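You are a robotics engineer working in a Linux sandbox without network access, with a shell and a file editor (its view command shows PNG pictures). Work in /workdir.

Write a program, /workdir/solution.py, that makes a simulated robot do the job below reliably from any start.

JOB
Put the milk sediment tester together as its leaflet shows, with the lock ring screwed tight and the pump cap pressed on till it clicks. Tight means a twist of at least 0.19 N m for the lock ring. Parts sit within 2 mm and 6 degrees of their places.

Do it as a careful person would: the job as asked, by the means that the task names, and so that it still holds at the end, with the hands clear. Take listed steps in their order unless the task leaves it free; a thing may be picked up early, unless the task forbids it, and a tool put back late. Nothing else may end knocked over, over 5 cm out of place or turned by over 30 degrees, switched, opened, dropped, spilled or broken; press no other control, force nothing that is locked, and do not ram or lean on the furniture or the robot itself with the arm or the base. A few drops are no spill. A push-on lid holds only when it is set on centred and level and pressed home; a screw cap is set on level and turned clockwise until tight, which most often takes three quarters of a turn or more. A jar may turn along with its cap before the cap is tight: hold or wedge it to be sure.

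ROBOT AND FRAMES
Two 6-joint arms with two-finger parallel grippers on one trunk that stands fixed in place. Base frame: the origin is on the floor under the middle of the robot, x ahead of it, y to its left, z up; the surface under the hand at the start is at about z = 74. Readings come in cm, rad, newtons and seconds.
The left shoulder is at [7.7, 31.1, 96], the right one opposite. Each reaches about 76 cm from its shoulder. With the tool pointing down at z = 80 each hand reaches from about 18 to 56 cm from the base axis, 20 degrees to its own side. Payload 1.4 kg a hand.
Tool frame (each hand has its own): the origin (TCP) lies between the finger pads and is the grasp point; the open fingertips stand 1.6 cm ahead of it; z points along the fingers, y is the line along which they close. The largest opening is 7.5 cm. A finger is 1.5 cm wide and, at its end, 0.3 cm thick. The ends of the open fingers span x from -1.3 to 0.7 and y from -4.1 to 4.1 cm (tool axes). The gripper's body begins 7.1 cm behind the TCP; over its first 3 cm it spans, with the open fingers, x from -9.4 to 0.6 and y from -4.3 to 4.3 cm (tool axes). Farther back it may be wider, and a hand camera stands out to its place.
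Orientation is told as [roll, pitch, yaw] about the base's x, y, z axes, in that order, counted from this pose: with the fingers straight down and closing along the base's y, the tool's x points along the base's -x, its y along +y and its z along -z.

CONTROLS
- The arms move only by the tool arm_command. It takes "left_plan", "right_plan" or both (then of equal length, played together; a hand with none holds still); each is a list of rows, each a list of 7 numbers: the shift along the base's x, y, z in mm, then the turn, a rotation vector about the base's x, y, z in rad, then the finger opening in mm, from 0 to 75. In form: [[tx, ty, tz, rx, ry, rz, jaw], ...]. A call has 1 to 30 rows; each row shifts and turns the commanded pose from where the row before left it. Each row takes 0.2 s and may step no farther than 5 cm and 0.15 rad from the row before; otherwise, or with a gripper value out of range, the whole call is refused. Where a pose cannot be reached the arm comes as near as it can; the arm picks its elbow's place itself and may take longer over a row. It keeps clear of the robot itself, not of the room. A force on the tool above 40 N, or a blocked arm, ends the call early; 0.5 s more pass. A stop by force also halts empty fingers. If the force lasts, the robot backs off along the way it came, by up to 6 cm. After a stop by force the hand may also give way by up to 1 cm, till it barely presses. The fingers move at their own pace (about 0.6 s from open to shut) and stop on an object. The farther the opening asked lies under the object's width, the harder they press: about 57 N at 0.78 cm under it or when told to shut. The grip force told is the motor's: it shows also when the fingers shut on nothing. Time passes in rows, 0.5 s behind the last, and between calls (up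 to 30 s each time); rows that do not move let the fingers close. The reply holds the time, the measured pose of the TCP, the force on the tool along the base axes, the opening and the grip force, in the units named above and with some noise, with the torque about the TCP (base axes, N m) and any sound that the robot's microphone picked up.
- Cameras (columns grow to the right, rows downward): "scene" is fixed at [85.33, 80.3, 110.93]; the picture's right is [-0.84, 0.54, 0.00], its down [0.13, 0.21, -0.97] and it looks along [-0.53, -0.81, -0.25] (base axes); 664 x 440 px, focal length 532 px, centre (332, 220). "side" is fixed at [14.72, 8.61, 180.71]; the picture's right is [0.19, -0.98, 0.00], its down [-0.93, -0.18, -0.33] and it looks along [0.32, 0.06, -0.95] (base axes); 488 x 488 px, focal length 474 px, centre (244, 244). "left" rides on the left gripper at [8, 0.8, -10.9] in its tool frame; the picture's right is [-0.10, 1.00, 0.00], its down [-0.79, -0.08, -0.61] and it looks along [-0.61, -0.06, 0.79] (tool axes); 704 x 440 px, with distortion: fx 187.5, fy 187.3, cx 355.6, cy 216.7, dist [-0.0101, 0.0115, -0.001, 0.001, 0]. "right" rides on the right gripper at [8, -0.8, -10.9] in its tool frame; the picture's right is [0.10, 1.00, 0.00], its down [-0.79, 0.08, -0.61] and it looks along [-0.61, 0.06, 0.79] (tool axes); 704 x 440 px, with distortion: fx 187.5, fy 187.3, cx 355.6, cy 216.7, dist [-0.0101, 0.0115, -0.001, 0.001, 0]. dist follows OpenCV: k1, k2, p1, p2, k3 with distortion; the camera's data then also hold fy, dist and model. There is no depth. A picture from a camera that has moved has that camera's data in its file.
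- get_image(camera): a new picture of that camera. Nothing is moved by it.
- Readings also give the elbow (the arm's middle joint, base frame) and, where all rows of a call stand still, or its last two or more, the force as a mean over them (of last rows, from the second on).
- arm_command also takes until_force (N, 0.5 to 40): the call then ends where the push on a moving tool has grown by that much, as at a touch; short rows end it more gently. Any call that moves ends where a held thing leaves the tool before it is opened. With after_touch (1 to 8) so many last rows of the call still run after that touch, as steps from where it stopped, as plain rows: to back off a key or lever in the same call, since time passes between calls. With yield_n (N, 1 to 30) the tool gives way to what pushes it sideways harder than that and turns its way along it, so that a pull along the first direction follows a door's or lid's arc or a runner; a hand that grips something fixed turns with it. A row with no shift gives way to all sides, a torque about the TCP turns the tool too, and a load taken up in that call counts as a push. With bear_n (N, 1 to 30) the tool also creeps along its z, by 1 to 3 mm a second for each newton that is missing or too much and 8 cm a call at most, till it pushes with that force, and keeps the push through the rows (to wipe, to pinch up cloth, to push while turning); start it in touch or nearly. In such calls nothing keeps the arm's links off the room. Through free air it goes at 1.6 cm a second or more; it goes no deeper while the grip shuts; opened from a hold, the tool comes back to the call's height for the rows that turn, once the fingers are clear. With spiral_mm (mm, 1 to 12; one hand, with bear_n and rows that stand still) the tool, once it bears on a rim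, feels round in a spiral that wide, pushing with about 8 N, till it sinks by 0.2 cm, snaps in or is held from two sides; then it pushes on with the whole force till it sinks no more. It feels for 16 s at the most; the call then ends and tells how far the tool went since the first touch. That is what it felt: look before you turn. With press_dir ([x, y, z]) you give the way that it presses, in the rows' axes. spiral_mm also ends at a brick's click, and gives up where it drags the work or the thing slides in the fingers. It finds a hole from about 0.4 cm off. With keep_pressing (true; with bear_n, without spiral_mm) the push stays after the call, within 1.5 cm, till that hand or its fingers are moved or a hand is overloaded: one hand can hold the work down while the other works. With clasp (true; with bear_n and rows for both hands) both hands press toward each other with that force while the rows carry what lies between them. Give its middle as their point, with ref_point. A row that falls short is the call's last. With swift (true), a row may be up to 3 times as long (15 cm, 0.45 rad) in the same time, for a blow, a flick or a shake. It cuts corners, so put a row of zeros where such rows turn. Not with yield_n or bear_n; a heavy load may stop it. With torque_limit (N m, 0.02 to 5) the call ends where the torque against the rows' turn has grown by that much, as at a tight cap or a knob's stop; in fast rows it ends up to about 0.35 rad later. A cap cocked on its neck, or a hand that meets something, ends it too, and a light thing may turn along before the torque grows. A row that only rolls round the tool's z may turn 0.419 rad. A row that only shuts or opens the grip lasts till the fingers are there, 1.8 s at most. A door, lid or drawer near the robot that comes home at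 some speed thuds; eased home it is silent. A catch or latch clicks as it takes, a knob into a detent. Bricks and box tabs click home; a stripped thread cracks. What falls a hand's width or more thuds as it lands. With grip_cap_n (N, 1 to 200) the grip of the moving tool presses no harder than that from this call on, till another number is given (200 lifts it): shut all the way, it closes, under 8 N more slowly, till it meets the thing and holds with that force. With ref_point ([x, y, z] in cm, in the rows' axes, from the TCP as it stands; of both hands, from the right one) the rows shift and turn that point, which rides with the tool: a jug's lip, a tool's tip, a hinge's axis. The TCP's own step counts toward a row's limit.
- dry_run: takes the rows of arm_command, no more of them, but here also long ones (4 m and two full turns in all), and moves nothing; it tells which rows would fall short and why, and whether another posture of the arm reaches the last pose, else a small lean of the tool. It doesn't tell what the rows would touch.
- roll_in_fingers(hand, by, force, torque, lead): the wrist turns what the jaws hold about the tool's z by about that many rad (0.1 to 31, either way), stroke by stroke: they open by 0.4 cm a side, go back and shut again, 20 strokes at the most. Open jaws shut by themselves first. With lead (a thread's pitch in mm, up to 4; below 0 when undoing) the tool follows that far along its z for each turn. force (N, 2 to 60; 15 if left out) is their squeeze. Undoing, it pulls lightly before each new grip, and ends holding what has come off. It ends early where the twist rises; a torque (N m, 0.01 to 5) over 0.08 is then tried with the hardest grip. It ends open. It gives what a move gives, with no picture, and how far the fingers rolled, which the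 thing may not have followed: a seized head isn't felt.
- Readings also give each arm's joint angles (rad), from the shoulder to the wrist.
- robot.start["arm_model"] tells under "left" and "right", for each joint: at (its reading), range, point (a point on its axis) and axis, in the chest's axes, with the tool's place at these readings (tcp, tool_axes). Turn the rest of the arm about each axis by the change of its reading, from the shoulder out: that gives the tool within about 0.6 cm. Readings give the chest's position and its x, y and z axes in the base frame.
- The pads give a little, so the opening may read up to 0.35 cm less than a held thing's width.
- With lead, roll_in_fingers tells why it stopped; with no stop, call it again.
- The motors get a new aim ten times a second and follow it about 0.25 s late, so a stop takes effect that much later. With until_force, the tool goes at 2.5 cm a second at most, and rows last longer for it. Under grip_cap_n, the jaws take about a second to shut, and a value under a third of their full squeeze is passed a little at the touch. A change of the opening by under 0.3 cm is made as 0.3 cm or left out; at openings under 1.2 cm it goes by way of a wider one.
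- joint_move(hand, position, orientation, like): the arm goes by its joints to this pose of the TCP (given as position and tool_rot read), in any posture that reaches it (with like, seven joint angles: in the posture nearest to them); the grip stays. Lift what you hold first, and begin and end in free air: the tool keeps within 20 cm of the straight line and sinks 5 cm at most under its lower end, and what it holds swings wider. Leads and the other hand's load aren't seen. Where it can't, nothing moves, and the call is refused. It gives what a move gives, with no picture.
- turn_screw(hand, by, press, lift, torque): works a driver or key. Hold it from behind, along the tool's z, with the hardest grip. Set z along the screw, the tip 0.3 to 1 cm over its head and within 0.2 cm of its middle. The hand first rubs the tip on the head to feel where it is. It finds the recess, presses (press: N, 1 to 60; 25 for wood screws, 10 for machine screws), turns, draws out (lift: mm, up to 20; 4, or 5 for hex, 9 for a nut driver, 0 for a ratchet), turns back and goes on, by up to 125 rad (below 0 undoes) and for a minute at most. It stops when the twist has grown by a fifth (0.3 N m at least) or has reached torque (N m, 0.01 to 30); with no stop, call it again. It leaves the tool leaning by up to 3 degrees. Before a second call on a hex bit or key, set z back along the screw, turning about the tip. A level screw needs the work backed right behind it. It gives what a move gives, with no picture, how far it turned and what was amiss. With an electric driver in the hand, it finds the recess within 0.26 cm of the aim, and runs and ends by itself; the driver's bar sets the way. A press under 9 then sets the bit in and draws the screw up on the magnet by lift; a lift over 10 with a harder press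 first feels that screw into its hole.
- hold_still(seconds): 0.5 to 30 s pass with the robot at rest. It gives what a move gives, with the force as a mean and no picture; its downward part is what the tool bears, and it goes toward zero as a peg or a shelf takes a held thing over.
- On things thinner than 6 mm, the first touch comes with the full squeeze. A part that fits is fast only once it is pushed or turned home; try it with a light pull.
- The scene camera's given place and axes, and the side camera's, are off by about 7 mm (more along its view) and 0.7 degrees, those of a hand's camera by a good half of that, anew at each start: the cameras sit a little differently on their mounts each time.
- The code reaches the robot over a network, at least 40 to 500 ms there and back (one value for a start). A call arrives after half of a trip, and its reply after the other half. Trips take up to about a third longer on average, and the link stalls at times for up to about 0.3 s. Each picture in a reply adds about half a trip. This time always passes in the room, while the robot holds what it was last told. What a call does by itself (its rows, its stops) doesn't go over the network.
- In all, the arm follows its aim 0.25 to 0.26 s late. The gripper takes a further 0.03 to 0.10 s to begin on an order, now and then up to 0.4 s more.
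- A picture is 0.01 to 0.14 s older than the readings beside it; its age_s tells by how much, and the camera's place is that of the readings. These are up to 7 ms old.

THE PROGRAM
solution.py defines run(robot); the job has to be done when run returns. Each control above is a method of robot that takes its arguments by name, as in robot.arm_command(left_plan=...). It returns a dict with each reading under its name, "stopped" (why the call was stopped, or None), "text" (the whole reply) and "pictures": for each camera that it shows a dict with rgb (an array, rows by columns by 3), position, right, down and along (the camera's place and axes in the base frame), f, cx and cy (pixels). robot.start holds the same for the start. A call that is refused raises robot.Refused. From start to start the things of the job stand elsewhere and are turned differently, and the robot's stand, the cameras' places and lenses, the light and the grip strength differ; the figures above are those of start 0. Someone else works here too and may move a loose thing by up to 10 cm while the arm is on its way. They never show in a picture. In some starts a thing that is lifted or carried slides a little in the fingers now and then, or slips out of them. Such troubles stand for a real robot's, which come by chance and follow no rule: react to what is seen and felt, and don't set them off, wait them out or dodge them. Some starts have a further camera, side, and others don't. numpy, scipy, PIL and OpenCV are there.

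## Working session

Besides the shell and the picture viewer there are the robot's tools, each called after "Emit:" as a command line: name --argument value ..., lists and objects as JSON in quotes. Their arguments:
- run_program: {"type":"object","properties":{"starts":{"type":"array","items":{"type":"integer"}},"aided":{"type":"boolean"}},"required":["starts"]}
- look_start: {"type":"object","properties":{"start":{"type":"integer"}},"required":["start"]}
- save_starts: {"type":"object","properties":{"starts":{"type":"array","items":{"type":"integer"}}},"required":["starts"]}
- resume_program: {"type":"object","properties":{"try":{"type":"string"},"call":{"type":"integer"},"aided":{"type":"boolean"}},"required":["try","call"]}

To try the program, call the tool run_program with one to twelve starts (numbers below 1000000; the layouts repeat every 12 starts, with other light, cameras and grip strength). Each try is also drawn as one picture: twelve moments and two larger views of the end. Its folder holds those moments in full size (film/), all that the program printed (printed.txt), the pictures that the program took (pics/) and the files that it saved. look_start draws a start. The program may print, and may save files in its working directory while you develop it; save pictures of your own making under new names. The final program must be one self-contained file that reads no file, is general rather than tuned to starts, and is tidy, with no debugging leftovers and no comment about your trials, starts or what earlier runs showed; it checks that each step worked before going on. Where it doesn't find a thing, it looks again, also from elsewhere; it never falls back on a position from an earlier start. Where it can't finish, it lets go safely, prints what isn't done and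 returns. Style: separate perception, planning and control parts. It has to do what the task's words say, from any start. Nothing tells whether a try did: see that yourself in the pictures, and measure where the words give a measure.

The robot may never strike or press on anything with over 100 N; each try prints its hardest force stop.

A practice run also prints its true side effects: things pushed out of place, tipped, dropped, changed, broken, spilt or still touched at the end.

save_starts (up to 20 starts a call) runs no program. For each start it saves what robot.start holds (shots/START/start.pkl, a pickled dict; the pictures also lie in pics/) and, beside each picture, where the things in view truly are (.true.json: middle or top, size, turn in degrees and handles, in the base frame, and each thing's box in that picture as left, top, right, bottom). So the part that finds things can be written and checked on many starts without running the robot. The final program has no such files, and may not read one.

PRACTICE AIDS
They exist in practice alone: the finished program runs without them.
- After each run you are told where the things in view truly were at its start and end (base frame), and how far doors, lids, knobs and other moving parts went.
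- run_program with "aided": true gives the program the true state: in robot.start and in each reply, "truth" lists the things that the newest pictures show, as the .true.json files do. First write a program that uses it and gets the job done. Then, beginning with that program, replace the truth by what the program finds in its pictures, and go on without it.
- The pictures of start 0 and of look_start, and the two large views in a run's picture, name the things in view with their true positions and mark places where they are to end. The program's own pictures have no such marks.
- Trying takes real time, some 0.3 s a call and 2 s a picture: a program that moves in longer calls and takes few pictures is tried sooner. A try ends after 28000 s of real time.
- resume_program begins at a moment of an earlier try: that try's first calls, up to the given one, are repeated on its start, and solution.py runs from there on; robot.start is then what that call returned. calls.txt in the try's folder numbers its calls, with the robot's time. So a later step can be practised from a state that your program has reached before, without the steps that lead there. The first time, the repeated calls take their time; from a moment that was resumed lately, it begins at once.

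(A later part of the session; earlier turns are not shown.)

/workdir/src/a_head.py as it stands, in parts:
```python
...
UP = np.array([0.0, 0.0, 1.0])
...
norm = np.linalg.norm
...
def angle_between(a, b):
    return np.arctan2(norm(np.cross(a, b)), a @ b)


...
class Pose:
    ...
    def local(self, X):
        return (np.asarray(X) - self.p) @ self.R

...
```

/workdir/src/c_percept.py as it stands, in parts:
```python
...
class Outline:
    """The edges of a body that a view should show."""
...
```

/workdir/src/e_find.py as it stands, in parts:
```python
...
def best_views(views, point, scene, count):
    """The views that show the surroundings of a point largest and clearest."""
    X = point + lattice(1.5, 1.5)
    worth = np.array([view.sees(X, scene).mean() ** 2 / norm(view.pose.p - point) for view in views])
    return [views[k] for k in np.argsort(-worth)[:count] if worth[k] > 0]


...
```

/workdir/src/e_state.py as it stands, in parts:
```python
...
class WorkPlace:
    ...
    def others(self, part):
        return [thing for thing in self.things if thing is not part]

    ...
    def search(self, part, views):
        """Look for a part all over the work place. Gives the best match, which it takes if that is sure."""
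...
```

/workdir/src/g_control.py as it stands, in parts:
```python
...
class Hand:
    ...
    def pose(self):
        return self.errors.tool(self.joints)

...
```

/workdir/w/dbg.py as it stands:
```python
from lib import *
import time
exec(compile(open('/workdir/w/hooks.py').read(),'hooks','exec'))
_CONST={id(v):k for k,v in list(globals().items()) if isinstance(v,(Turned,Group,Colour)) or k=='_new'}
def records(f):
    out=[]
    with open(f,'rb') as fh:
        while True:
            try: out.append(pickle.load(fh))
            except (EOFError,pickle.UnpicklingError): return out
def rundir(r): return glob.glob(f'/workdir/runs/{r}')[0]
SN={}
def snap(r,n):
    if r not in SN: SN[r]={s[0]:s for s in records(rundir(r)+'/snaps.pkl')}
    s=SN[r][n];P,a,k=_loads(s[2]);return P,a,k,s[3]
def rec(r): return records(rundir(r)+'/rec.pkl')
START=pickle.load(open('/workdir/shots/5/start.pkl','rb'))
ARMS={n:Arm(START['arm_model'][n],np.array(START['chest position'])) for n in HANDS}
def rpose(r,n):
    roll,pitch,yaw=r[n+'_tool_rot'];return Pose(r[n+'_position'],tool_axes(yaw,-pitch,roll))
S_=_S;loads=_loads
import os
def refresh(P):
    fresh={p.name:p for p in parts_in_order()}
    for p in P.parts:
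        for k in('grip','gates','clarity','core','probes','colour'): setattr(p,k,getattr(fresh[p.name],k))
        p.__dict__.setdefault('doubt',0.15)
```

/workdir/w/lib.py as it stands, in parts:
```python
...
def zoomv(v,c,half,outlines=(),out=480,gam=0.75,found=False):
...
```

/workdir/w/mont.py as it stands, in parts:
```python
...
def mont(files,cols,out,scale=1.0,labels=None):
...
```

Emit:
run_program --starts '[120,121,122,123,124,125,126,127,128,129,130,131]' --aided true

```text
start 120: the program ran to its end; ended at 76 s after 46 calls; force stops 0; side effects: none; picture: runs/033_start120/film.png
truly, at the start (base frame, cm): drain insert middle [59.2, 19.8, 75.1], turned -151.0 degrees; sieve disc middle [59.4, 9.6, 76.7], turned -125.0 degrees; seal ring middle [42.6, 3.3, 74.7], turned -149.0 degrees; filter pad middle [55.0, 14.6, 76.4], turned -140.0 degrees; tester barrel middle [34.6, -6.0, 79.0], turned -52.0 degrees; lock ring middle [38.8, -29.3, 76.2], turned -174.0 degrees; pump cap middle [50.0, -15.2, 76.4], turned -169.0 degrees; clamp knob middle [16.6, -27.2, 75.1], turned -135.0 degrees; stand cover middle [20.9, -43.5, 75.5], turned -135.0 degrees; leaflet middle [73.8, -15.9, 87.3], turned -136.0 degrees
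truly, at the end (base frame, cm): drain insert middle [59.2, 19.8, 75.1], turned -151.0 degrees; sieve disc middle [59.4, 9.6, 76.7], turned -125.0 degrees; seal ring middle [42.6, 3.3, 74.7], turned -149.0 degrees; filter pad middle [55.0, 14.6, 76.4], turned -140.0 degrees; tester barrel middle [34.6, -6.0, 79.0], turned -52.0 degrees; lock ring middle [38.8, -29.3, 76.2], turned -174.0 degrees; pump cap middle [50.0, -15.2, 76.4], turned -169.0 degrees; clamp knob middle [16.6, -27.2, 75.1], turned -135.0 degrees; stand cover middle [20.9, -43.5, 75.5], turned -135.0 degrees; leaflet middle [33.1, -61.4, 87.3], turned -135.0 degrees

start 121: the program ran to its end; ended at 74 s after 46 calls; force stops 0; side effects: none; picture: runs/033_start121/film.png
truly, at the start (base frame, cm): drain insert middle [59.1, -1.9, 75.1], turned -38.0 degrees; sieve disc middle [47.6, 3.7, 76.1], turned -89.0 degrees; seal ring middle [52.9, 21.5, 74.7], turned 105.0 degrees; filter pad middle [43.5, 3.3, 76.4], turned -90.0 degrees; tester barrel middle [49.5, -38.9, 79.0], turned -114.0 degrees; lock ring middle [38.6, -16.4, 76.2], turned 27.0 degrees; pump cap middle [51.9, -27.7, 76.4], turned -38.0 degrees; test sample middle [39.0, 41.0, 78.0], turned -90.0 degrees; test sample middle [39.0, 48.5, 78.0], turned -90.0 degrees; test sample middle [39.0, 33.5, 78.0], turned -90.0 degrees; test sample middle [46.5, 41.0, 78.0], turned -90.0 degrees; test sample middle [46.5, 48.5, 78.0], turned -90.0 degrees; test sample middle [46.5, 33.5, 78.0], turned -90.0 degrees; rubber stopper middle [37.8, -60.5, 75.9], turned -90.0 degrees; rubber stopper middle [37.8, -66.5, 75.9], turned -90.0 degrees; rubber stopper middle [43.0, -60.5, 75.9], turned -90.0 degrees
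truly, at the end (base frame, cm): drain insert middle [59.1, -1.9, 75.1], turned -38.0 degrees; sieve disc middle [47.6, 3.7, 76.1], turned -89.0 degrees; seal ring middle [52.9, 21.5, 74.7], turned 105.0 degrees; filter pad middle [43.5, 3.3, 76.4], turned -90.0 degrees; tester barrel middle [49.5, -38.9, 79.0], turned -114.0 degrees; lock ring middle [38.6, -16.4, 76.2], turned 27.0 degrees; pump cap middle [51.9, -27.7, 76.4], turned -38.0 degrees; test sample middle [39.0, 33.5, 78.0], turned -90.0 degrees; test sample middle [39.0, 41.0, 78.0], turned -90.0 degrees; test sample middle [46.5, 33.5, 78.0], turned -90.0 degrees; test sample middle [39.0, 48.5, 78.0], turned -90.0 degrees; test sample middle [46.5, 41.0, 78.0], turned -90.0 degrees; test sample middle [46.5, 48.5, 78.0], turned -90.0 degrees; test sample middle [54.0, 33.5, 78.0], turned -90.0 degrees; clamp knob middle [46.0, -52.5, 75.1], turned -90.0 degrees; test sample middle [54.0, 48.5, 78.0], turned -90.0 degrees

start 122: the program ran to its end; ended at 69 s after 46 calls; force stops 0; side effects: none; picture: runs/033_start122/film.png
truly, at the start (base frame, cm): drain insert middle [39.5, 20.2, 75.1], turned 50.0 degrees; sieve disc middle [51.7, 9.2, 76.4], turned -86.0 degrees; seal ring middle [58.5, -15.0, 74.7], turned 59.0 degrees; filter pad middle [43.0, 9.0, 76.4], turned -90.0 degrees; tester barrel middle [40.0, -34.9, 79.0], turned -14.0 degrees; lock ring middle [49.2, -28.5, 76.2], turned -124.0 degrees; pump cap middle [42.0, -12.7, 76.4], turned -128.0 degrees; test sample middle [39.0, 38.5, 78.0], turned -90.0 degrees; test sample middle [39.0, 46.0, 78.0], turned -90.0 degrees; test sample middle [39.0, 53.5, 78.0], turned -90.0 degrees; test sample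 middle [46.5, 38.5, 78.0], turned -90.0 degrees; test sample middle [46.5, 46.0, 78.0], turned -90.0 degrees; test sample middle [46.5, 53.5, 78.0], turned -90.0 degrees; rubber stopper middle [37.8, -55.5, 75.9], turned -90.0 degrees; test sample middle [54.0, 38.5, 78.0], turned -90.0 degrees; rubber stopper middle [37.8, -61.5, 75.9], turned -90.0 degrees
truly, at the end (base frame, cm): drain insert middle [39.5, 20.2, 75.1], turned 50.0 degrees; sieve disc middle [51.7, 9.2, 76.4], turned -86.0 degrees; seal ring middle [58.5, -15.0, 74.7], turned 59.0 degrees; filter pad middle [43.0, 9.0, 76.4], turned -90.0 degrees; tester barrel middle [40.0, -34.9, 79.0], turned -14.0 degrees; lock ring middle [49.2, -28.5, 76.2], turned -124.0 degrees; pump cap middle [42.0, -12.7, 76.4], turned -128.0 degrees; test sample middle [39.0, 38.5, 78.0], turned -90.0 degrees; test sample middle [39.0, 46.0, 78.0], turned -90.0 degrees; test sample middle [46.5, 38.5, 78.0], turned -90.0 degrees; test sample middle [46.5, 46.0, 78.0], turned -90.0 degrees; test sample middle [39.0, 53.5, 78.0], turned -90.0 degrees; clamp knob middle [46.0, -47.5, 75.1], turned -90.0 degrees; test sample middle [54.0, 38.5, 78.0], turned -90.0 degrees; rubber stopper middle [37.8, -55.5, 75.9], turned -90.0 degrees; test sample middle [46.5, 53.5, 78.0], turned -90.0 degrees

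start 123: the program ran to its end; ended at 80 s after 46 calls; force stops 0; side effects: none; picture: runs/033_start123/film.png
truly, at the start (base frame, cm): drain insert middle [52.8, -18.9, 75.1], turned -74.0 degrees; sieve disc middle [54.4, 8.6, 76.7], turned -86.0 degrees; seal ring middle [55.0, 19.7, 74.7], turned -30.0 degrees; filter pad middle [49.1, 9.1, 76.4], turned -86.0 degrees; tester barrel middle [42.9, -13.5, 79.0], turned -11.0 degrees; lock ring middle [42.9, -33.4, 76.2], turned 9.0 degrees; pump cap middle [62.0, -24.2, 76.4], turned -130.0 degrees; test sample middle [44.0, 46.0, 78.0], turned -90.0 degrees; test sample middle [44.0, 38.5, 78.0], turned -90.0 degrees; test sample middle [44.0, 53.5, 78.0], turned -90.0 degrees; test sample middle [51.5, 46.0, 78.0], turned -90.0 degrees; test sample middle [51.5, 38.5, 78.0], turned -90.0 degrees; test sample middle [51.5, 53.5, 78.0], turned -90.0 degrees; test sample middle [59.0, 38.5, 78.0], turned -90.0 degrees; test sample middle [59.0, 53.5, 78.0], turned -90.0 degrees; clamp knob middle [51.0, -47.5, 75.1], turned -90.0 degrees
truly, at the end (base frame, cm): drain insert middle [52.8, -18.9, 75.1], turned -74.0 degrees; sieve disc middle [54.4, 8.6, 76.7], turned -86.0 degrees; seal ring middle [55.0, 19.7, 74.7], turned -30.0 degrees; filter pad middle [49.1, 9.1, 76.4], turned -86.0 degrees; tester barrel middle [42.9, -13.5, 79.0], turned -11.0 degrees; lock ring middle [42.9, -33.4, 76.2], turned 9.0 degrees; pump cap middle [62.0, -24.2, 76.4], turned -130.0 degrees; test sample middle [44.0, 38.5, 78.0], turned -90.0 degrees; test sample middle [44.0, 46.0, 78.0], turned -90.0 degrees; test sample middle [51.5, 38.5, 78.0], turned -90.0 degrees; test sample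 middle [44.0, 53.5, 78.0], turned -90.0 degrees; test sample middle [51.5, 46.0, 78.0], turned -90.0 degrees; rubber stopper middle [42.8, -55.5, 75.9], turned -90.0 degrees; clamp knob middle [51.0, -47.5, 75.1], turned -90.0 degrees; test sample middle [51.5, 53.5, 78.0], turned -90.0 degrees; test sample middle [59.0, 38.5, 78.0], turned -90.0 degrees

start 124: the program ran to its end; ended at 79 s after 46 calls; force stops 0; side effects: none; picture: runs/033_start124/film.png
truly, at the start (base frame, cm): drain insert middle [47.5, 17.7, 75.1], turned 166.0 degrees; sieve disc middle [50.2, 4.2, 76.7], turned -97.0 degrees; seal ring middle [41.1, -5.5, 74.7], turned -24.0 degrees; filter pad middle [43.0, 4.0, 76.4], turned -90.0 degrees; tester barrel middle [43.6, -15.8, 79.0], turned 2.0 degrees; lock ring middle [49.7, -35.6, 76.2], turned -146.0 degrees; pump cap middle [62.6, -6.9, 76.4], turned 169.0 degrees; test sample middle [39.0, 33.5, 78.0], turned -90.0 degrees; test sample middle [46.5, 33.5, 78.0], turned -90.0 degrees; test sample middle [39.0, 41.0, 78.0], turned -90.0 degrees; test sample middle [54.0, 33.5, 78.0], turned -90.0 degrees; test sample middle [46.5, 41.0, 78.0], turned -90.0 degrees; test sample middle [39.0, 48.5, 78.0], turned -90.0 degrees; clamp knob middle [46.0, -52.5, 75.1], turned -90.0 degrees; test sample middle [46.5, 48.5, 78.0], turned -90.0 degrees
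truly, at the end (base frame, cm): drain insert middle [47.5, 17.7, 75.1], turned 166.0 degrees; sieve disc middle [50.2, 4.2, 76.7], turned -97.0 degrees; seal ring middle [41.1, -5.5, 74.7], turned -24.0 degrees; filter pad middle [43.0, 4.0, 76.4], turned -90.0 degrees; tester barrel middle [43.6, -15.8, 79.0], turned 2.0 degrees; lock ring middle [49.7, -35.6, 76.2], turned -146.0 degrees; pump cap middle [62.6, -6.9, 76.4], turned 169.0 degrees; test sample middle [39.0, 33.5, 78.0], turned -90.0 degrees; test sample middle [39.0, 41.0, 78.0], turned -90.0 degrees; test sample middle [46.5, 33.5, 78.0], turned -90.0 degrees; test sample middle [39.0, 48.5, 78.0], turned -90.0 degrees; test sample middle [46.5, 41.0, 78.0], turned -90.0 degrees; test sample middle [46.5, 48.5, 78.0], turned -90.0 degrees; test sample middle [54.0, 33.5, 78.0], turned -90.0 degrees; clamp knob middle [46.0, -52.5, 75.1], turned -90.0 degrees; test sample middle [54.0, 48.5, 78.0], turned -90.0 degrees

start 125: the program ran to its end; ended at 86 s after 46 calls; force stops 0; side effects: none; picture: runs/033_start125/film.png
truly, at the start (base frame, cm): drain insert middle [61.4, -13.3, 75.1], turned 22.0 degrees; sieve disc middle [50.4, 4.3, 76.7], turned -92.0 degrees; seal ring middle [53.7, 13.7, 74.7], turned 133.0 degrees; filter pad middle [42.8, 4.2, 76.4], turned -89.0 degrees; tester barrel middle [54.9, -35.5, 79.0], turned -140.0 degrees; lock ring middle [39.8, -15.3, 76.2], turned 7.0 degrees; pump cap middle [44.7, -28.2, 76.4], turned 99.0 degrees; test sample middle [39.0, 41.0, 78.0], turned -90.0 degrees; test sample middle [39.0, 33.5, 78.0], turned -90.0 degrees; test sample middle [39.0, 48.5, 78.0], turned -90.0 degrees; test sample middle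 [46.5, 41.0, 78.0], turned -90.0 degrees; test sample middle [46.5, 33.5, 78.0], turned -90.0 degrees; test sample middle [46.5, 48.5, 78.0], turned -90.0 degrees; rubber stopper middle [37.8, -60.5, 75.9], turned -90.0 degrees; rubber stopper middle [37.8, -66.5, 75.9], turned -90.0 degrees; test sample middle [54.0, 33.5, 78.0], turned -90.0 degrees
truly, at the end (base frame, cm): drain insert middle [61.4, -13.3, 75.1], turned 22.0 degrees; sieve disc middle [50.4, 4.3, 76.7], turned -92.0 degrees; seal ring middle [53.7, 13.7, 74.7], turned 133.0 degrees; filter pad middle [42.8, 4.2, 76.4], turned -89.0 degrees; tester barrel middle [54.9, -35.5, 79.0], turned -140.0 degrees; lock ring middle [39.8, -15.3, 76.2], turned 7.0 degrees; pump cap middle [44.7, -28.2, 76.4], turned 99.0 degrees; test sample middle [39.0, 33.5, 78.0], turned -90.0 degrees; test sample middle [39.0, 41.0, 78.0], turned -90.0 degrees; test sample middle [46.5, 33.5, 78.0], turned -90.0 degrees; test sample middle [39.0, 48.5, 78.0], turned -90.0 degrees; test sample middle [46.5, 41.0, 78.0], turned -90.0 degrees; test sample middle [46.5, 48.5, 78.0], turned -90.0 degrees; test sample middle [54.0, 33.5, 78.0], turned -90.0 degrees; clamp knob middle [46.0, -52.5, 75.1], turned -90.0 degrees; test sample middle [54.0, 48.5, 78.0], turned -90.0 degrees

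start 126: the program ran to its end; ended at 75 s after 46 calls; force stops 0; side effects: none; picture: runs/033_start126/film.png
truly, at the start (base frame, cm): drain insert middle [52.3, 13.5, 75.1], turned -99.0 degrees; sieve disc middle [45.1, -0.7, 76.7], turned -91.0 degrees; seal ring middle [55.6, -14.2, 74.7], turned -24.0 degrees; filter pad middle [38.0, -1.0, 76.4], turned -90.0 degrees; tester barrel middle [36.3, -21.2, 79.0], turned -103.0 degrees; lock ring middle [32.2, -13.2, 76.2], turned 24.0 degrees; pump cap middle [45.3, -30.8, 76.4], turned -64.0 degrees; test sample middle [34.0, 28.5, 78.0], turned -90.0 degrees; test sample middle [41.5, 28.5, 78.0], turned -90.0 degrees; test sample middle [34.0, 36.0, 78.0], turned -90.0 degrees; test sample middle [49.0, 28.5, 78.0], turned -90.0 degrees; test sample middle [41.5, 36.0, 78.0], turned -90.0 degrees; clamp knob middle [41.0, -57.5, 75.1], turned -90.0 degrees; test sample middle [34.0, 43.5, 78.0], turned -90.0 degrees; test sample middle [41.5, 43.5, 78.0], turned -90.0 degrees; leaflet middle [73.2, -20.4, 87.3], turned -90.0 degrees
truly, at the end (base frame, cm): drain insert middle [52.3, 13.5, 75.1], turned -99.0 degrees; sieve disc middle [45.1, -0.7, 76.7], turned -91.0 degrees; seal ring middle [55.6, -14.2, 74.7], turned -24.0 degrees; filter pad middle [38.0, -1.0, 76.4], turned -90.0 degrees; tester barrel middle [36.3, -21.2, 79.0], turned -103.0 degrees; lock ring middle [32.2, -13.2, 76.2], turned 24.0 degrees; pump cap middle [45.3, -30.8, 76.4], turned -64.0 degrees; test sample middle [34.0, 36.0, 78.0], turned -90.0 degrees; test sample middle [34.0, 28.5, 78.0], turned -90.0 degrees; test sample middle [34.0, 43.5, 78.0], turned -90.0 degrees; test sample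 middle [41.5, 36.0, 78.0], turned -90.0 degrees; test sample middle [41.5, 28.5, 78.0], turned -90.0 degrees; test sample middle [41.5, 43.5, 78.0], turned -90.0 degrees; test sample middle [49.0, 28.5, 78.0], turned -90.0 degrees; test sample middle [49.0, 43.5, 78.0], turned -90.0 degrees; test sample middle [56.5, 36.0, 78.0], turned -90.0 degrees

start 127: the program ran to its end; ended at 72 s after 46 calls; force stops 0; side effects: none; picture: runs/033_start127/film.png
truly, at the start (base frame, cm): drain insert middle [54.2, 19.1, 75.1], turned -3.0 degrees; sieve disc middle [50.7, 4.2, 76.7], turned -88.0 degrees; seal ring middle [40.9, -7.3, 74.7], turned -163.0 degrees; filter pad middle [43.0, 4.0, 76.4], turned -90.0 degrees; tester barrel middle [36.4, -18.1, 79.0], turned 41.0 degrees; lock ring middle [62.0, -3.9, 76.2], turned 150.0 degrees; pump cap middle [52.3, -30.8, 76.4], turned 1.0 degrees; test sample middle [39.0, 41.0, 78.0], turned -90.0 degrees; test sample middle [39.0, 48.5, 78.0], turned -90.0 degrees; test sample middle [39.0, 33.5, 78.0], turned -90.0 degrees; test sample middle [46.5, 41.0, 78.0], turned -90.0 degrees; test sample middle [46.5, 48.5, 78.0], turned -90.0 degrees; test sample middle [46.5, 33.5, 78.0], turned -90.0 degrees; test sample middle [54.0, 48.5, 78.0], turned -90.0 degrees; test sample middle [54.0, 33.5, 78.0], turned -90.0 degrees; test sample middle [61.5, 41.0, 78.0], turned -90.0 degrees
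truly, at the end (base frame, cm): drain insert middle [54.2, 19.1, 75.1], turned -3.0 degrees; sieve disc middle [50.7, 4.2, 76.7], turned -88.0 degrees; seal ring middle [40.9, -7.3, 74.7], turned -163.0 degrees; filter pad middle [43.0, 4.0, 76.4], turned -90.0 degrees; tester barrel middle [36.4, -18.1, 79.0], turned 41.0 degrees; lock ring middle [62.0, -3.9, 76.2], turned 150.0 degrees; pump cap middle [52.3, -30.8, 76.4], turned 1.0 degrees; test sample middle [39.0, 33.5, 78.0], turned -90.0 degrees; test sample middle [39.0, 41.0, 78.0], turned -90.0 degrees; test sample middle [46.5, 33.5, 78.0], turned -90.0 degrees; test sample middle [46.5, 41.0, 78.0], turned -90.0 degrees; test sample middle [46.5, 48.5, 78.0], turned -90.0 degrees; test sample middle [54.0, 33.5, 78.0], turned -90.0 degrees; clamp knob middle [46.0, -52.5, 75.1], turned -90.0 degrees; test sample middle [54.0, 48.5, 78.0], turned -90.0 degrees; rubber stopper middle [37.8, -60.5, 75.9], turned -90.0 degrees

start 128: the program ran to its end; ended at 70 s after 46 calls; force stops 0; side effects: none; picture: runs/033_start128/film.png
truly, at the start (base frame, cm): drain insert middle [46.4, 14.6, 75.1], turned -170.0 degrees; sieve disc middle [57.5, 8.6, 76.0], turned -93.0 degrees; seal ring middle [53.9, 15.4, 74.7], turned 147.0 degrees; filter pad middle [48.0, 9.0, 76.4], turned -90.0 degrees; tester barrel middle [47.4, -5.1, 79.0], turned 106.0 degrees; lock ring middle [46.3, -13.9, 76.2], turned -82.0 degrees; pump cap middle [45.8, -31.1, 76.4], turned 130.0 degrees; test sample middle [44.0, 46.0, 78.0], turned -90.0 degrees; test sample middle [44.0, 38.5, 78.0], turned -90.0 degrees; test sample middle [44.0, 53.5, 78.0], turned -90.0 degrees; rubber stopper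 middle [42.8, -55.5, 75.9], turned -90.0 degrees; test sample middle [51.5, 46.0, 78.0], turned -90.0 degrees; rubber stopper middle [42.8, -61.5, 75.9], turned -90.0 degrees; test sample middle [51.5, 38.5, 78.0], turned -90.0 degrees; test sample middle [51.5, 53.5, 78.0], turned -90.0 degrees; rubber stopper middle [48.0, -55.5, 75.9], turned -90.0 degrees
truly, at the end (base frame, cm): drain insert middle [46.4, 14.6, 75.1], turned -170.0 degrees; sieve disc middle [57.5, 8.6, 76.0], turned -93.0 degrees; seal ring middle [53.9, 15.4, 74.7], turned 147.0 degrees; filter pad middle [48.0, 9.0, 76.4], turned -90.0 degrees; tester barrel middle [47.4, -5.1, 79.0], turned 106.0 degrees; lock ring middle [46.3, -13.9, 76.2], turned -82.0 degrees; pump cap middle [45.8, -31.1, 76.4], turned 130.0 degrees; test sample middle [44.0, 38.5, 78.0], turned -90.0 degrees; test sample middle [44.0, 46.0, 78.0], turned -90.0 degrees; test sample middle [51.5, 38.5, 78.0], turned -90.0 degrees; test sample middle [44.0, 53.5, 78.0], turned -90.0 degrees; test sample middle [51.5, 46.0, 78.0], turned -90.0 degrees; rubber stopper middle [42.8, -55.5, 75.9], turned -90.0 degrees; clamp knob middle [51.0, -47.5, 75.1], turned -90.0 degrees; test sample middle [51.5, 53.5, 78.0], turned -90.0 degrees; test sample middle [59.0, 38.5, 78.0], turned -90.0 degrees

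start 129: the program ran to its end; ended at 78 s after 46 calls; force stops 0; side effects: none; picture: runs/033_start129/film.png
truly, at the start (base frame, cm): drain insert middle [36.9, -2.2, 75.1], turned -60.0 degrees; sieve disc middle [49.4, 14.0, 76.7], turned -89.0 degrees; seal ring middle [61.4, -5.9, 74.7], turned 1.0 degrees; filter pad middle [43.1, 14.2, 76.4], turned -96.0 degrees; tester barrel middle [52.6, -10.0, 79.0], turned -137.0 degrees; lock ring middle [42.5, -12.0, 76.2], turned -120.0 degrees; pump cap middle [48.6, -22.4, 76.4], turned -105.0 degrees; test sample middle [39.0, 43.5, 78.0], turned -90.0 degrees; test sample middle [39.0, 51.0, 78.0], turned -90.0 degrees; test sample middle [39.0, 58.5, 78.0], turned -90.0 degrees; test sample middle [46.5, 43.5, 78.0], turned -90.0 degrees; test sample middle [46.5, 51.0, 78.0], turned -90.0 degrees; test sample middle [46.5, 58.5, 78.0], turned -90.0 degrees; test sample middle [54.0, 43.5, 78.0], turned -90.0 degrees; test sample middle [54.0, 58.5, 78.0], turned -90.0 degrees; clamp knob middle [46.0, -42.5, 75.1], turned -90.0 degrees
truly, at the end (base frame, cm): drain insert middle [36.9, -2.2, 75.1], turned -60.0 degrees; sieve disc middle [49.4, 14.0, 76.7], turned -89.0 degrees; seal ring middle [61.4, -5.9, 74.7], turned 1.0 degrees; filter pad middle [43.1, 14.2, 76.4], turned -96.0 degrees; tester barrel middle [52.6, -10.0, 79.0], turned -137.0 degrees; lock ring middle [42.5, -12.0, 76.2], turned -120.0 degrees; pump cap middle [48.6, -22.4, 76.4], turned -105.0 degrees; test sample middle [39.0, 43.5, 78.0], turned -90.0 degrees; test sample middle [39.0, 51.0, 78.0], turned -90.0 degrees; test sample middle [46.5, 43.5, 78.0], turned -90.0 degrees; rubber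 stopper middle [37.8, -50.5, 75.9], turned -90.0 degrees; clamp knob middle [46.0, -42.5, 75.1], turned -90.0 degrees; rubber stopper middle [43.0, -50.5, 75.9], turned -90.0 degrees; test sample middle [46.5, 51.0, 78.0], turned -90.0 degrees; rubber stopper middle [37.8, -56.5, 75.9], turned -90.0 degrees; test sample middle [54.0, 43.5, 78.0], turned -90.0 degrees

start 130: the program ran to its end; ended at 71 s after 46 calls; force stops 0; side effects: none; picture: runs/033_start130/film.png
truly, at the start (base frame, cm): drain insert middle [32.7, 7.0, 75.1], turned -16.0 degrees; sieve disc middle [48.3, 13.7, 76.4], turned -85.0 degrees; seal ring middle [42.6, 31.8, 74.7], turned -100.0 degrees; filter pad middle [43.0, 14.0, 76.4], turned -90.0 degrees; tester barrel middle [62.8, 13.9, 79.0], turned 79.0 degrees; lock ring middle [56.4, -24.2, 76.2], turned -19.0 degrees; pump cap middle [39.4, -19.6, 76.4], turned -70.0 degrees; rubber stopper middle [37.8, -50.5, 75.9], turned -90.0 degrees; rubber stopper middle [37.8, -56.5, 75.9], turned -90.0 degrees; rubber stopper middle [43.0, -50.5, 75.9], turned -90.0 degrees; clamp knob middle [46.0, -42.5, 75.1], turned -90.0 degrees; rubber stopper middle [43.0, -56.5, 75.9], turned -90.0 degrees; rubber stopper middle [48.2, -50.5, 75.9], turned -90.0 degrees; rubber stopper middle [48.2, -56.5, 75.9], turned -90.0 degrees; test sample middle [39.0, 43.5, 78.0], turned -90.0 degrees; test sample middle [46.5, 43.5, 78.0], turned -90.0 degrees
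truly, at the end (base frame, cm): drain insert middle [32.7, 7.0, 75.1], turned -16.0 degrees; sieve disc middle [48.3, 13.7, 76.4], turned -85.0 degrees; seal ring middle [42.6, 31.8, 74.7], turned -100.0 degrees; filter pad middle [43.0, 14.0, 76.4], turned -90.0 degrees; tester barrel middle [62.8, 13.9, 79.0], turned 79.0 degrees; lock ring middle [56.4, -24.2, 76.2], turned -19.0 degrees; pump cap middle [39.4, -19.6, 76.4], turned -70.0 degrees; test sample middle [39.0, 43.5, 78.0], turned -90.0 degrees; test sample middle [46.5, 43.5, 78.0], turned -90.0 degrees; rubber stopper middle [37.8, -50.5, 75.9], turned -90.0 degrees; clamp knob middle [46.0, -42.5, 75.1], turned -90.0 degrees; rubber stopper middle [43.0, -50.5, 75.9], turned -90.0 degrees; test sample middle [46.5, 51.0, 78.0], turned -90.0 degrees; rubber stopper middle [37.8, -56.5, 75.9], turned -90.0 degrees; test sample middle [54.0, 43.5, 78.0], turned -90.0 degrees; rubber stopper middle [48.2, -50.5, 75.9], turned -90.0 degrees

start 131: the program ran to its end; ended at 71 s after 46 calls; force stops 0; side effects: none; picture: runs/033_start131/film.png
truly, at the start (base frame, cm): drain insert middle [44.4, -13.7, 75.1], turned -4.0 degrees; sieve disc middle [48.3, 4.4, 76.4], turned -99.0 degrees; seal ring middle [45.6, 16.2, 74.7], turned -143.0 degrees; filter pad middle [43.0, 4.0, 76.4], turned -90.0 degrees; tester barrel middle [32.7, -16.6, 79.0], turned -69.0 degrees; lock ring middle [64.5, 0.3, 76.2], turned -144.0 degrees; pump cap middle [60.5, -15.4, 76.4], turned -94.0 degrees; test sample middle [39.0, 41.0, 78.0], turned -90.0 degrees; test sample middle [39.0, 48.5, 78.0], turned -90.0 degrees; test sample middle [39.0, 33.5, 78.0], turned -90.0 degrees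; test sample middle [46.5, 41.0, 78.0], turned -90.0 degrees; test sample middle [46.5, 48.5, 78.0], turned -90.0 degrees; test sample middle [46.5, 33.5, 78.0], turned -90.0 degrees; test sample middle [54.0, 48.5, 78.0], turned -90.0 degrees; test sample middle [54.0, 33.5, 78.0], turned -90.0 degrees; test sample middle [61.5, 41.0, 78.0], turned -90.0 degrees
truly, at the end (base frame, cm): drain insert middle [44.4, -13.7, 75.1], turned -4.0 degrees; sieve disc middle [48.3, 4.4, 76.4], turned -99.0 degrees; seal ring middle [45.6, 16.2, 74.7], turned -143.0 degrees; filter pad middle [43.0, 4.0, 76.4], turned -90.0 degrees; tester barrel middle [32.7, -16.6, 79.0], turned -69.0 degrees; lock ring middle [64.5, 0.3, 76.2], turned -144.0 degrees; pump cap middle [60.5, -15.4, 76.4], turned -94.0 degrees; test sample middle [39.0, 33.5, 78.0], turned -90.0 degrees; test sample middle [39.0, 41.0, 78.0], turned -90.0 degrees; test sample middle [46.5, 33.5, 78.0], turned -90.0 degrees; test sample middle [39.0, 48.5, 78.0], turned -90.0 degrees; test sample middle [46.5, 41.0, 78.0], turned -90.0 degrees; test sample middle [46.5, 48.5, 78.0], turned -90.0 degrees; test sample middle [54.0, 33.5, 78.0], turned -90.0 degrees; clamp knob middle [46.0, -52.5, 75.1], turned -90.0 degrees; test sample middle [54.0, 48.5, 78.0], turned -90.0 degrees
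```

```bash
cd /workdir/runs; for k in $(seq 120 131); do echo -n "$k: "; grep "search" 033_start$k/log.txt | python3 -c "
import sys,re,numpy as np
o=[]
for l in sys.stdin:
    m=re.search(r'search (\w{4})\S* \S+ \d+ ([-\d.]+)',l);e=re.search(r'est-true \[(.*?)\] tilt (\S+)',l)
    s='%s %s'%(m[1],m[2])
    if e:
        d=np.linalg.norm(np.array(e[1].split(),float))
        if d>3: s+=' ERR%.0f'%d
        if m[1]=='siev': s+=' t'+e[2]
    else: s+=' NONE'
    o.append(s)
print(' | '.join(o))"; done
```

```text
120: filt 0.98 | seal 1.08 | lock 1.20 | pump 1.28 | drai 0.94 | test 1.03 | siev 0.98 t3/0
121: filt 1.04 | seal 1.01 | lock 1.20 | pump 1.27 | drai 1.03 | test 1.02 | siev 0.81 t33/31
122: filt 0.81 | seal 1.00 | lock 1.10 | pump 1.07 | drai 1.19 | test 0.99 | siev 0.70 NONE
123: filt 1.00 | seal 1.00 | lock 1.08 ERR4 | pump 0.94 ERR4 | drai 0.96 ERR3 | test 1.13 ERR3 | siev 1.05 t4/0
124: filt 0.99 | seal 1.14 | lock 1.09 | pump 1.12 | drai 1.15 | test 1.22 | siev 1.10 t2/0
125: filt 1.03 | seal 1.10 | lock 1.19 | pump 1.11 | drai 0.85 | test 0.79 | siev 1.11 t2/0
126: filt 0.99 | seal 0.75 NONE | lock 1.16 | pump 1.15 | drai 1.06 | test 1.10 | siev 1.15 t3/0
127: filt 1.00 | seal 1.09 | lock 0.99 | pump 1.26 | drai 1.05 | test 1.16 | siev 1.11 t3/0
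128: filt 1.00 | seal 1.00 | lock 1.16 | pump 1.15 | drai 1.25 ERR3 | test 1.11 | siev 0.72 NONE
129: filt 1.00 | seal 0.60 NONE | lock 1.20 | pump 1.01 | drai 1.38 | test 1.15 | siev 1.07 t4/0
130: filt 1.04 | seal 1.10 | lock 1.12 | pump 1.15 | drai 1.43 | test 0.82 | siev 0.98 ERR8 t10/49
131: filt 1.01 | seal 1.06 | lock 1.02 | pump 0.82 | drai 1.06 | test 1.11 | siev 0.91 ERR7 t52/48
```

```bash
cd /workdir/w; export OMP_NUM_THREADS=1 OPENBLAS_NUM_THREADS=1; cat > t39.py <<'E'
from dbg import *
ims=[]
for run in sys.argv[1].split(','):
    n=int(sys.argv[2])
    P,a,k,T=snap(run,n);refresh(P);part,views=a[:2]
    t=T[part.name];c=np.array(t['centre']);sc=P.others(part)
    r=P.search(part,views);part.pose=r[1]
    print(run,'%.2f'%r[0],(part.middle-c)*10,'tilt %.0f/%d'%(np.degrees(angle_between(part.pose.axis,UP)),t['tilt']),P.tray.pose.local(c))
    near=best_views(views,c,sc,6)
    for v in near[:6:2]: ims+=[zoomv(v,c,3.5,[],210),zoomv(v,c,3.5,[Outline(v,part,sc),Outline(v,P.tray,sc+[part])],210)]
mont(ims,6,'a.png')
E
python3 t39.py 033_start121,033_start122,033_start128,033_start130,033_start131 8
```

```text
033_start121 0.81 [ 0.19 -0.79 -0.33] tilt 33/31 [-2.39 -0.27  2.06]
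033_start122 0.70 [ -3.69   0.87 -11.84] tilt 43/49 [1.76 0.13 2.37]
033_start128 0.72 [  92.25 -385.42    2.31] tilt 31/29 [ 3.06 -0.35  1.96]
033_start130 0.98 [-5.62 -1.44  4.78] tilt 10/49 [-1.66 -0.24  2.35]
033_start131 0.91 [ 4.26 -0.67 -5.13] tilt 52/48 [-1.69  0.39  2.34]
```

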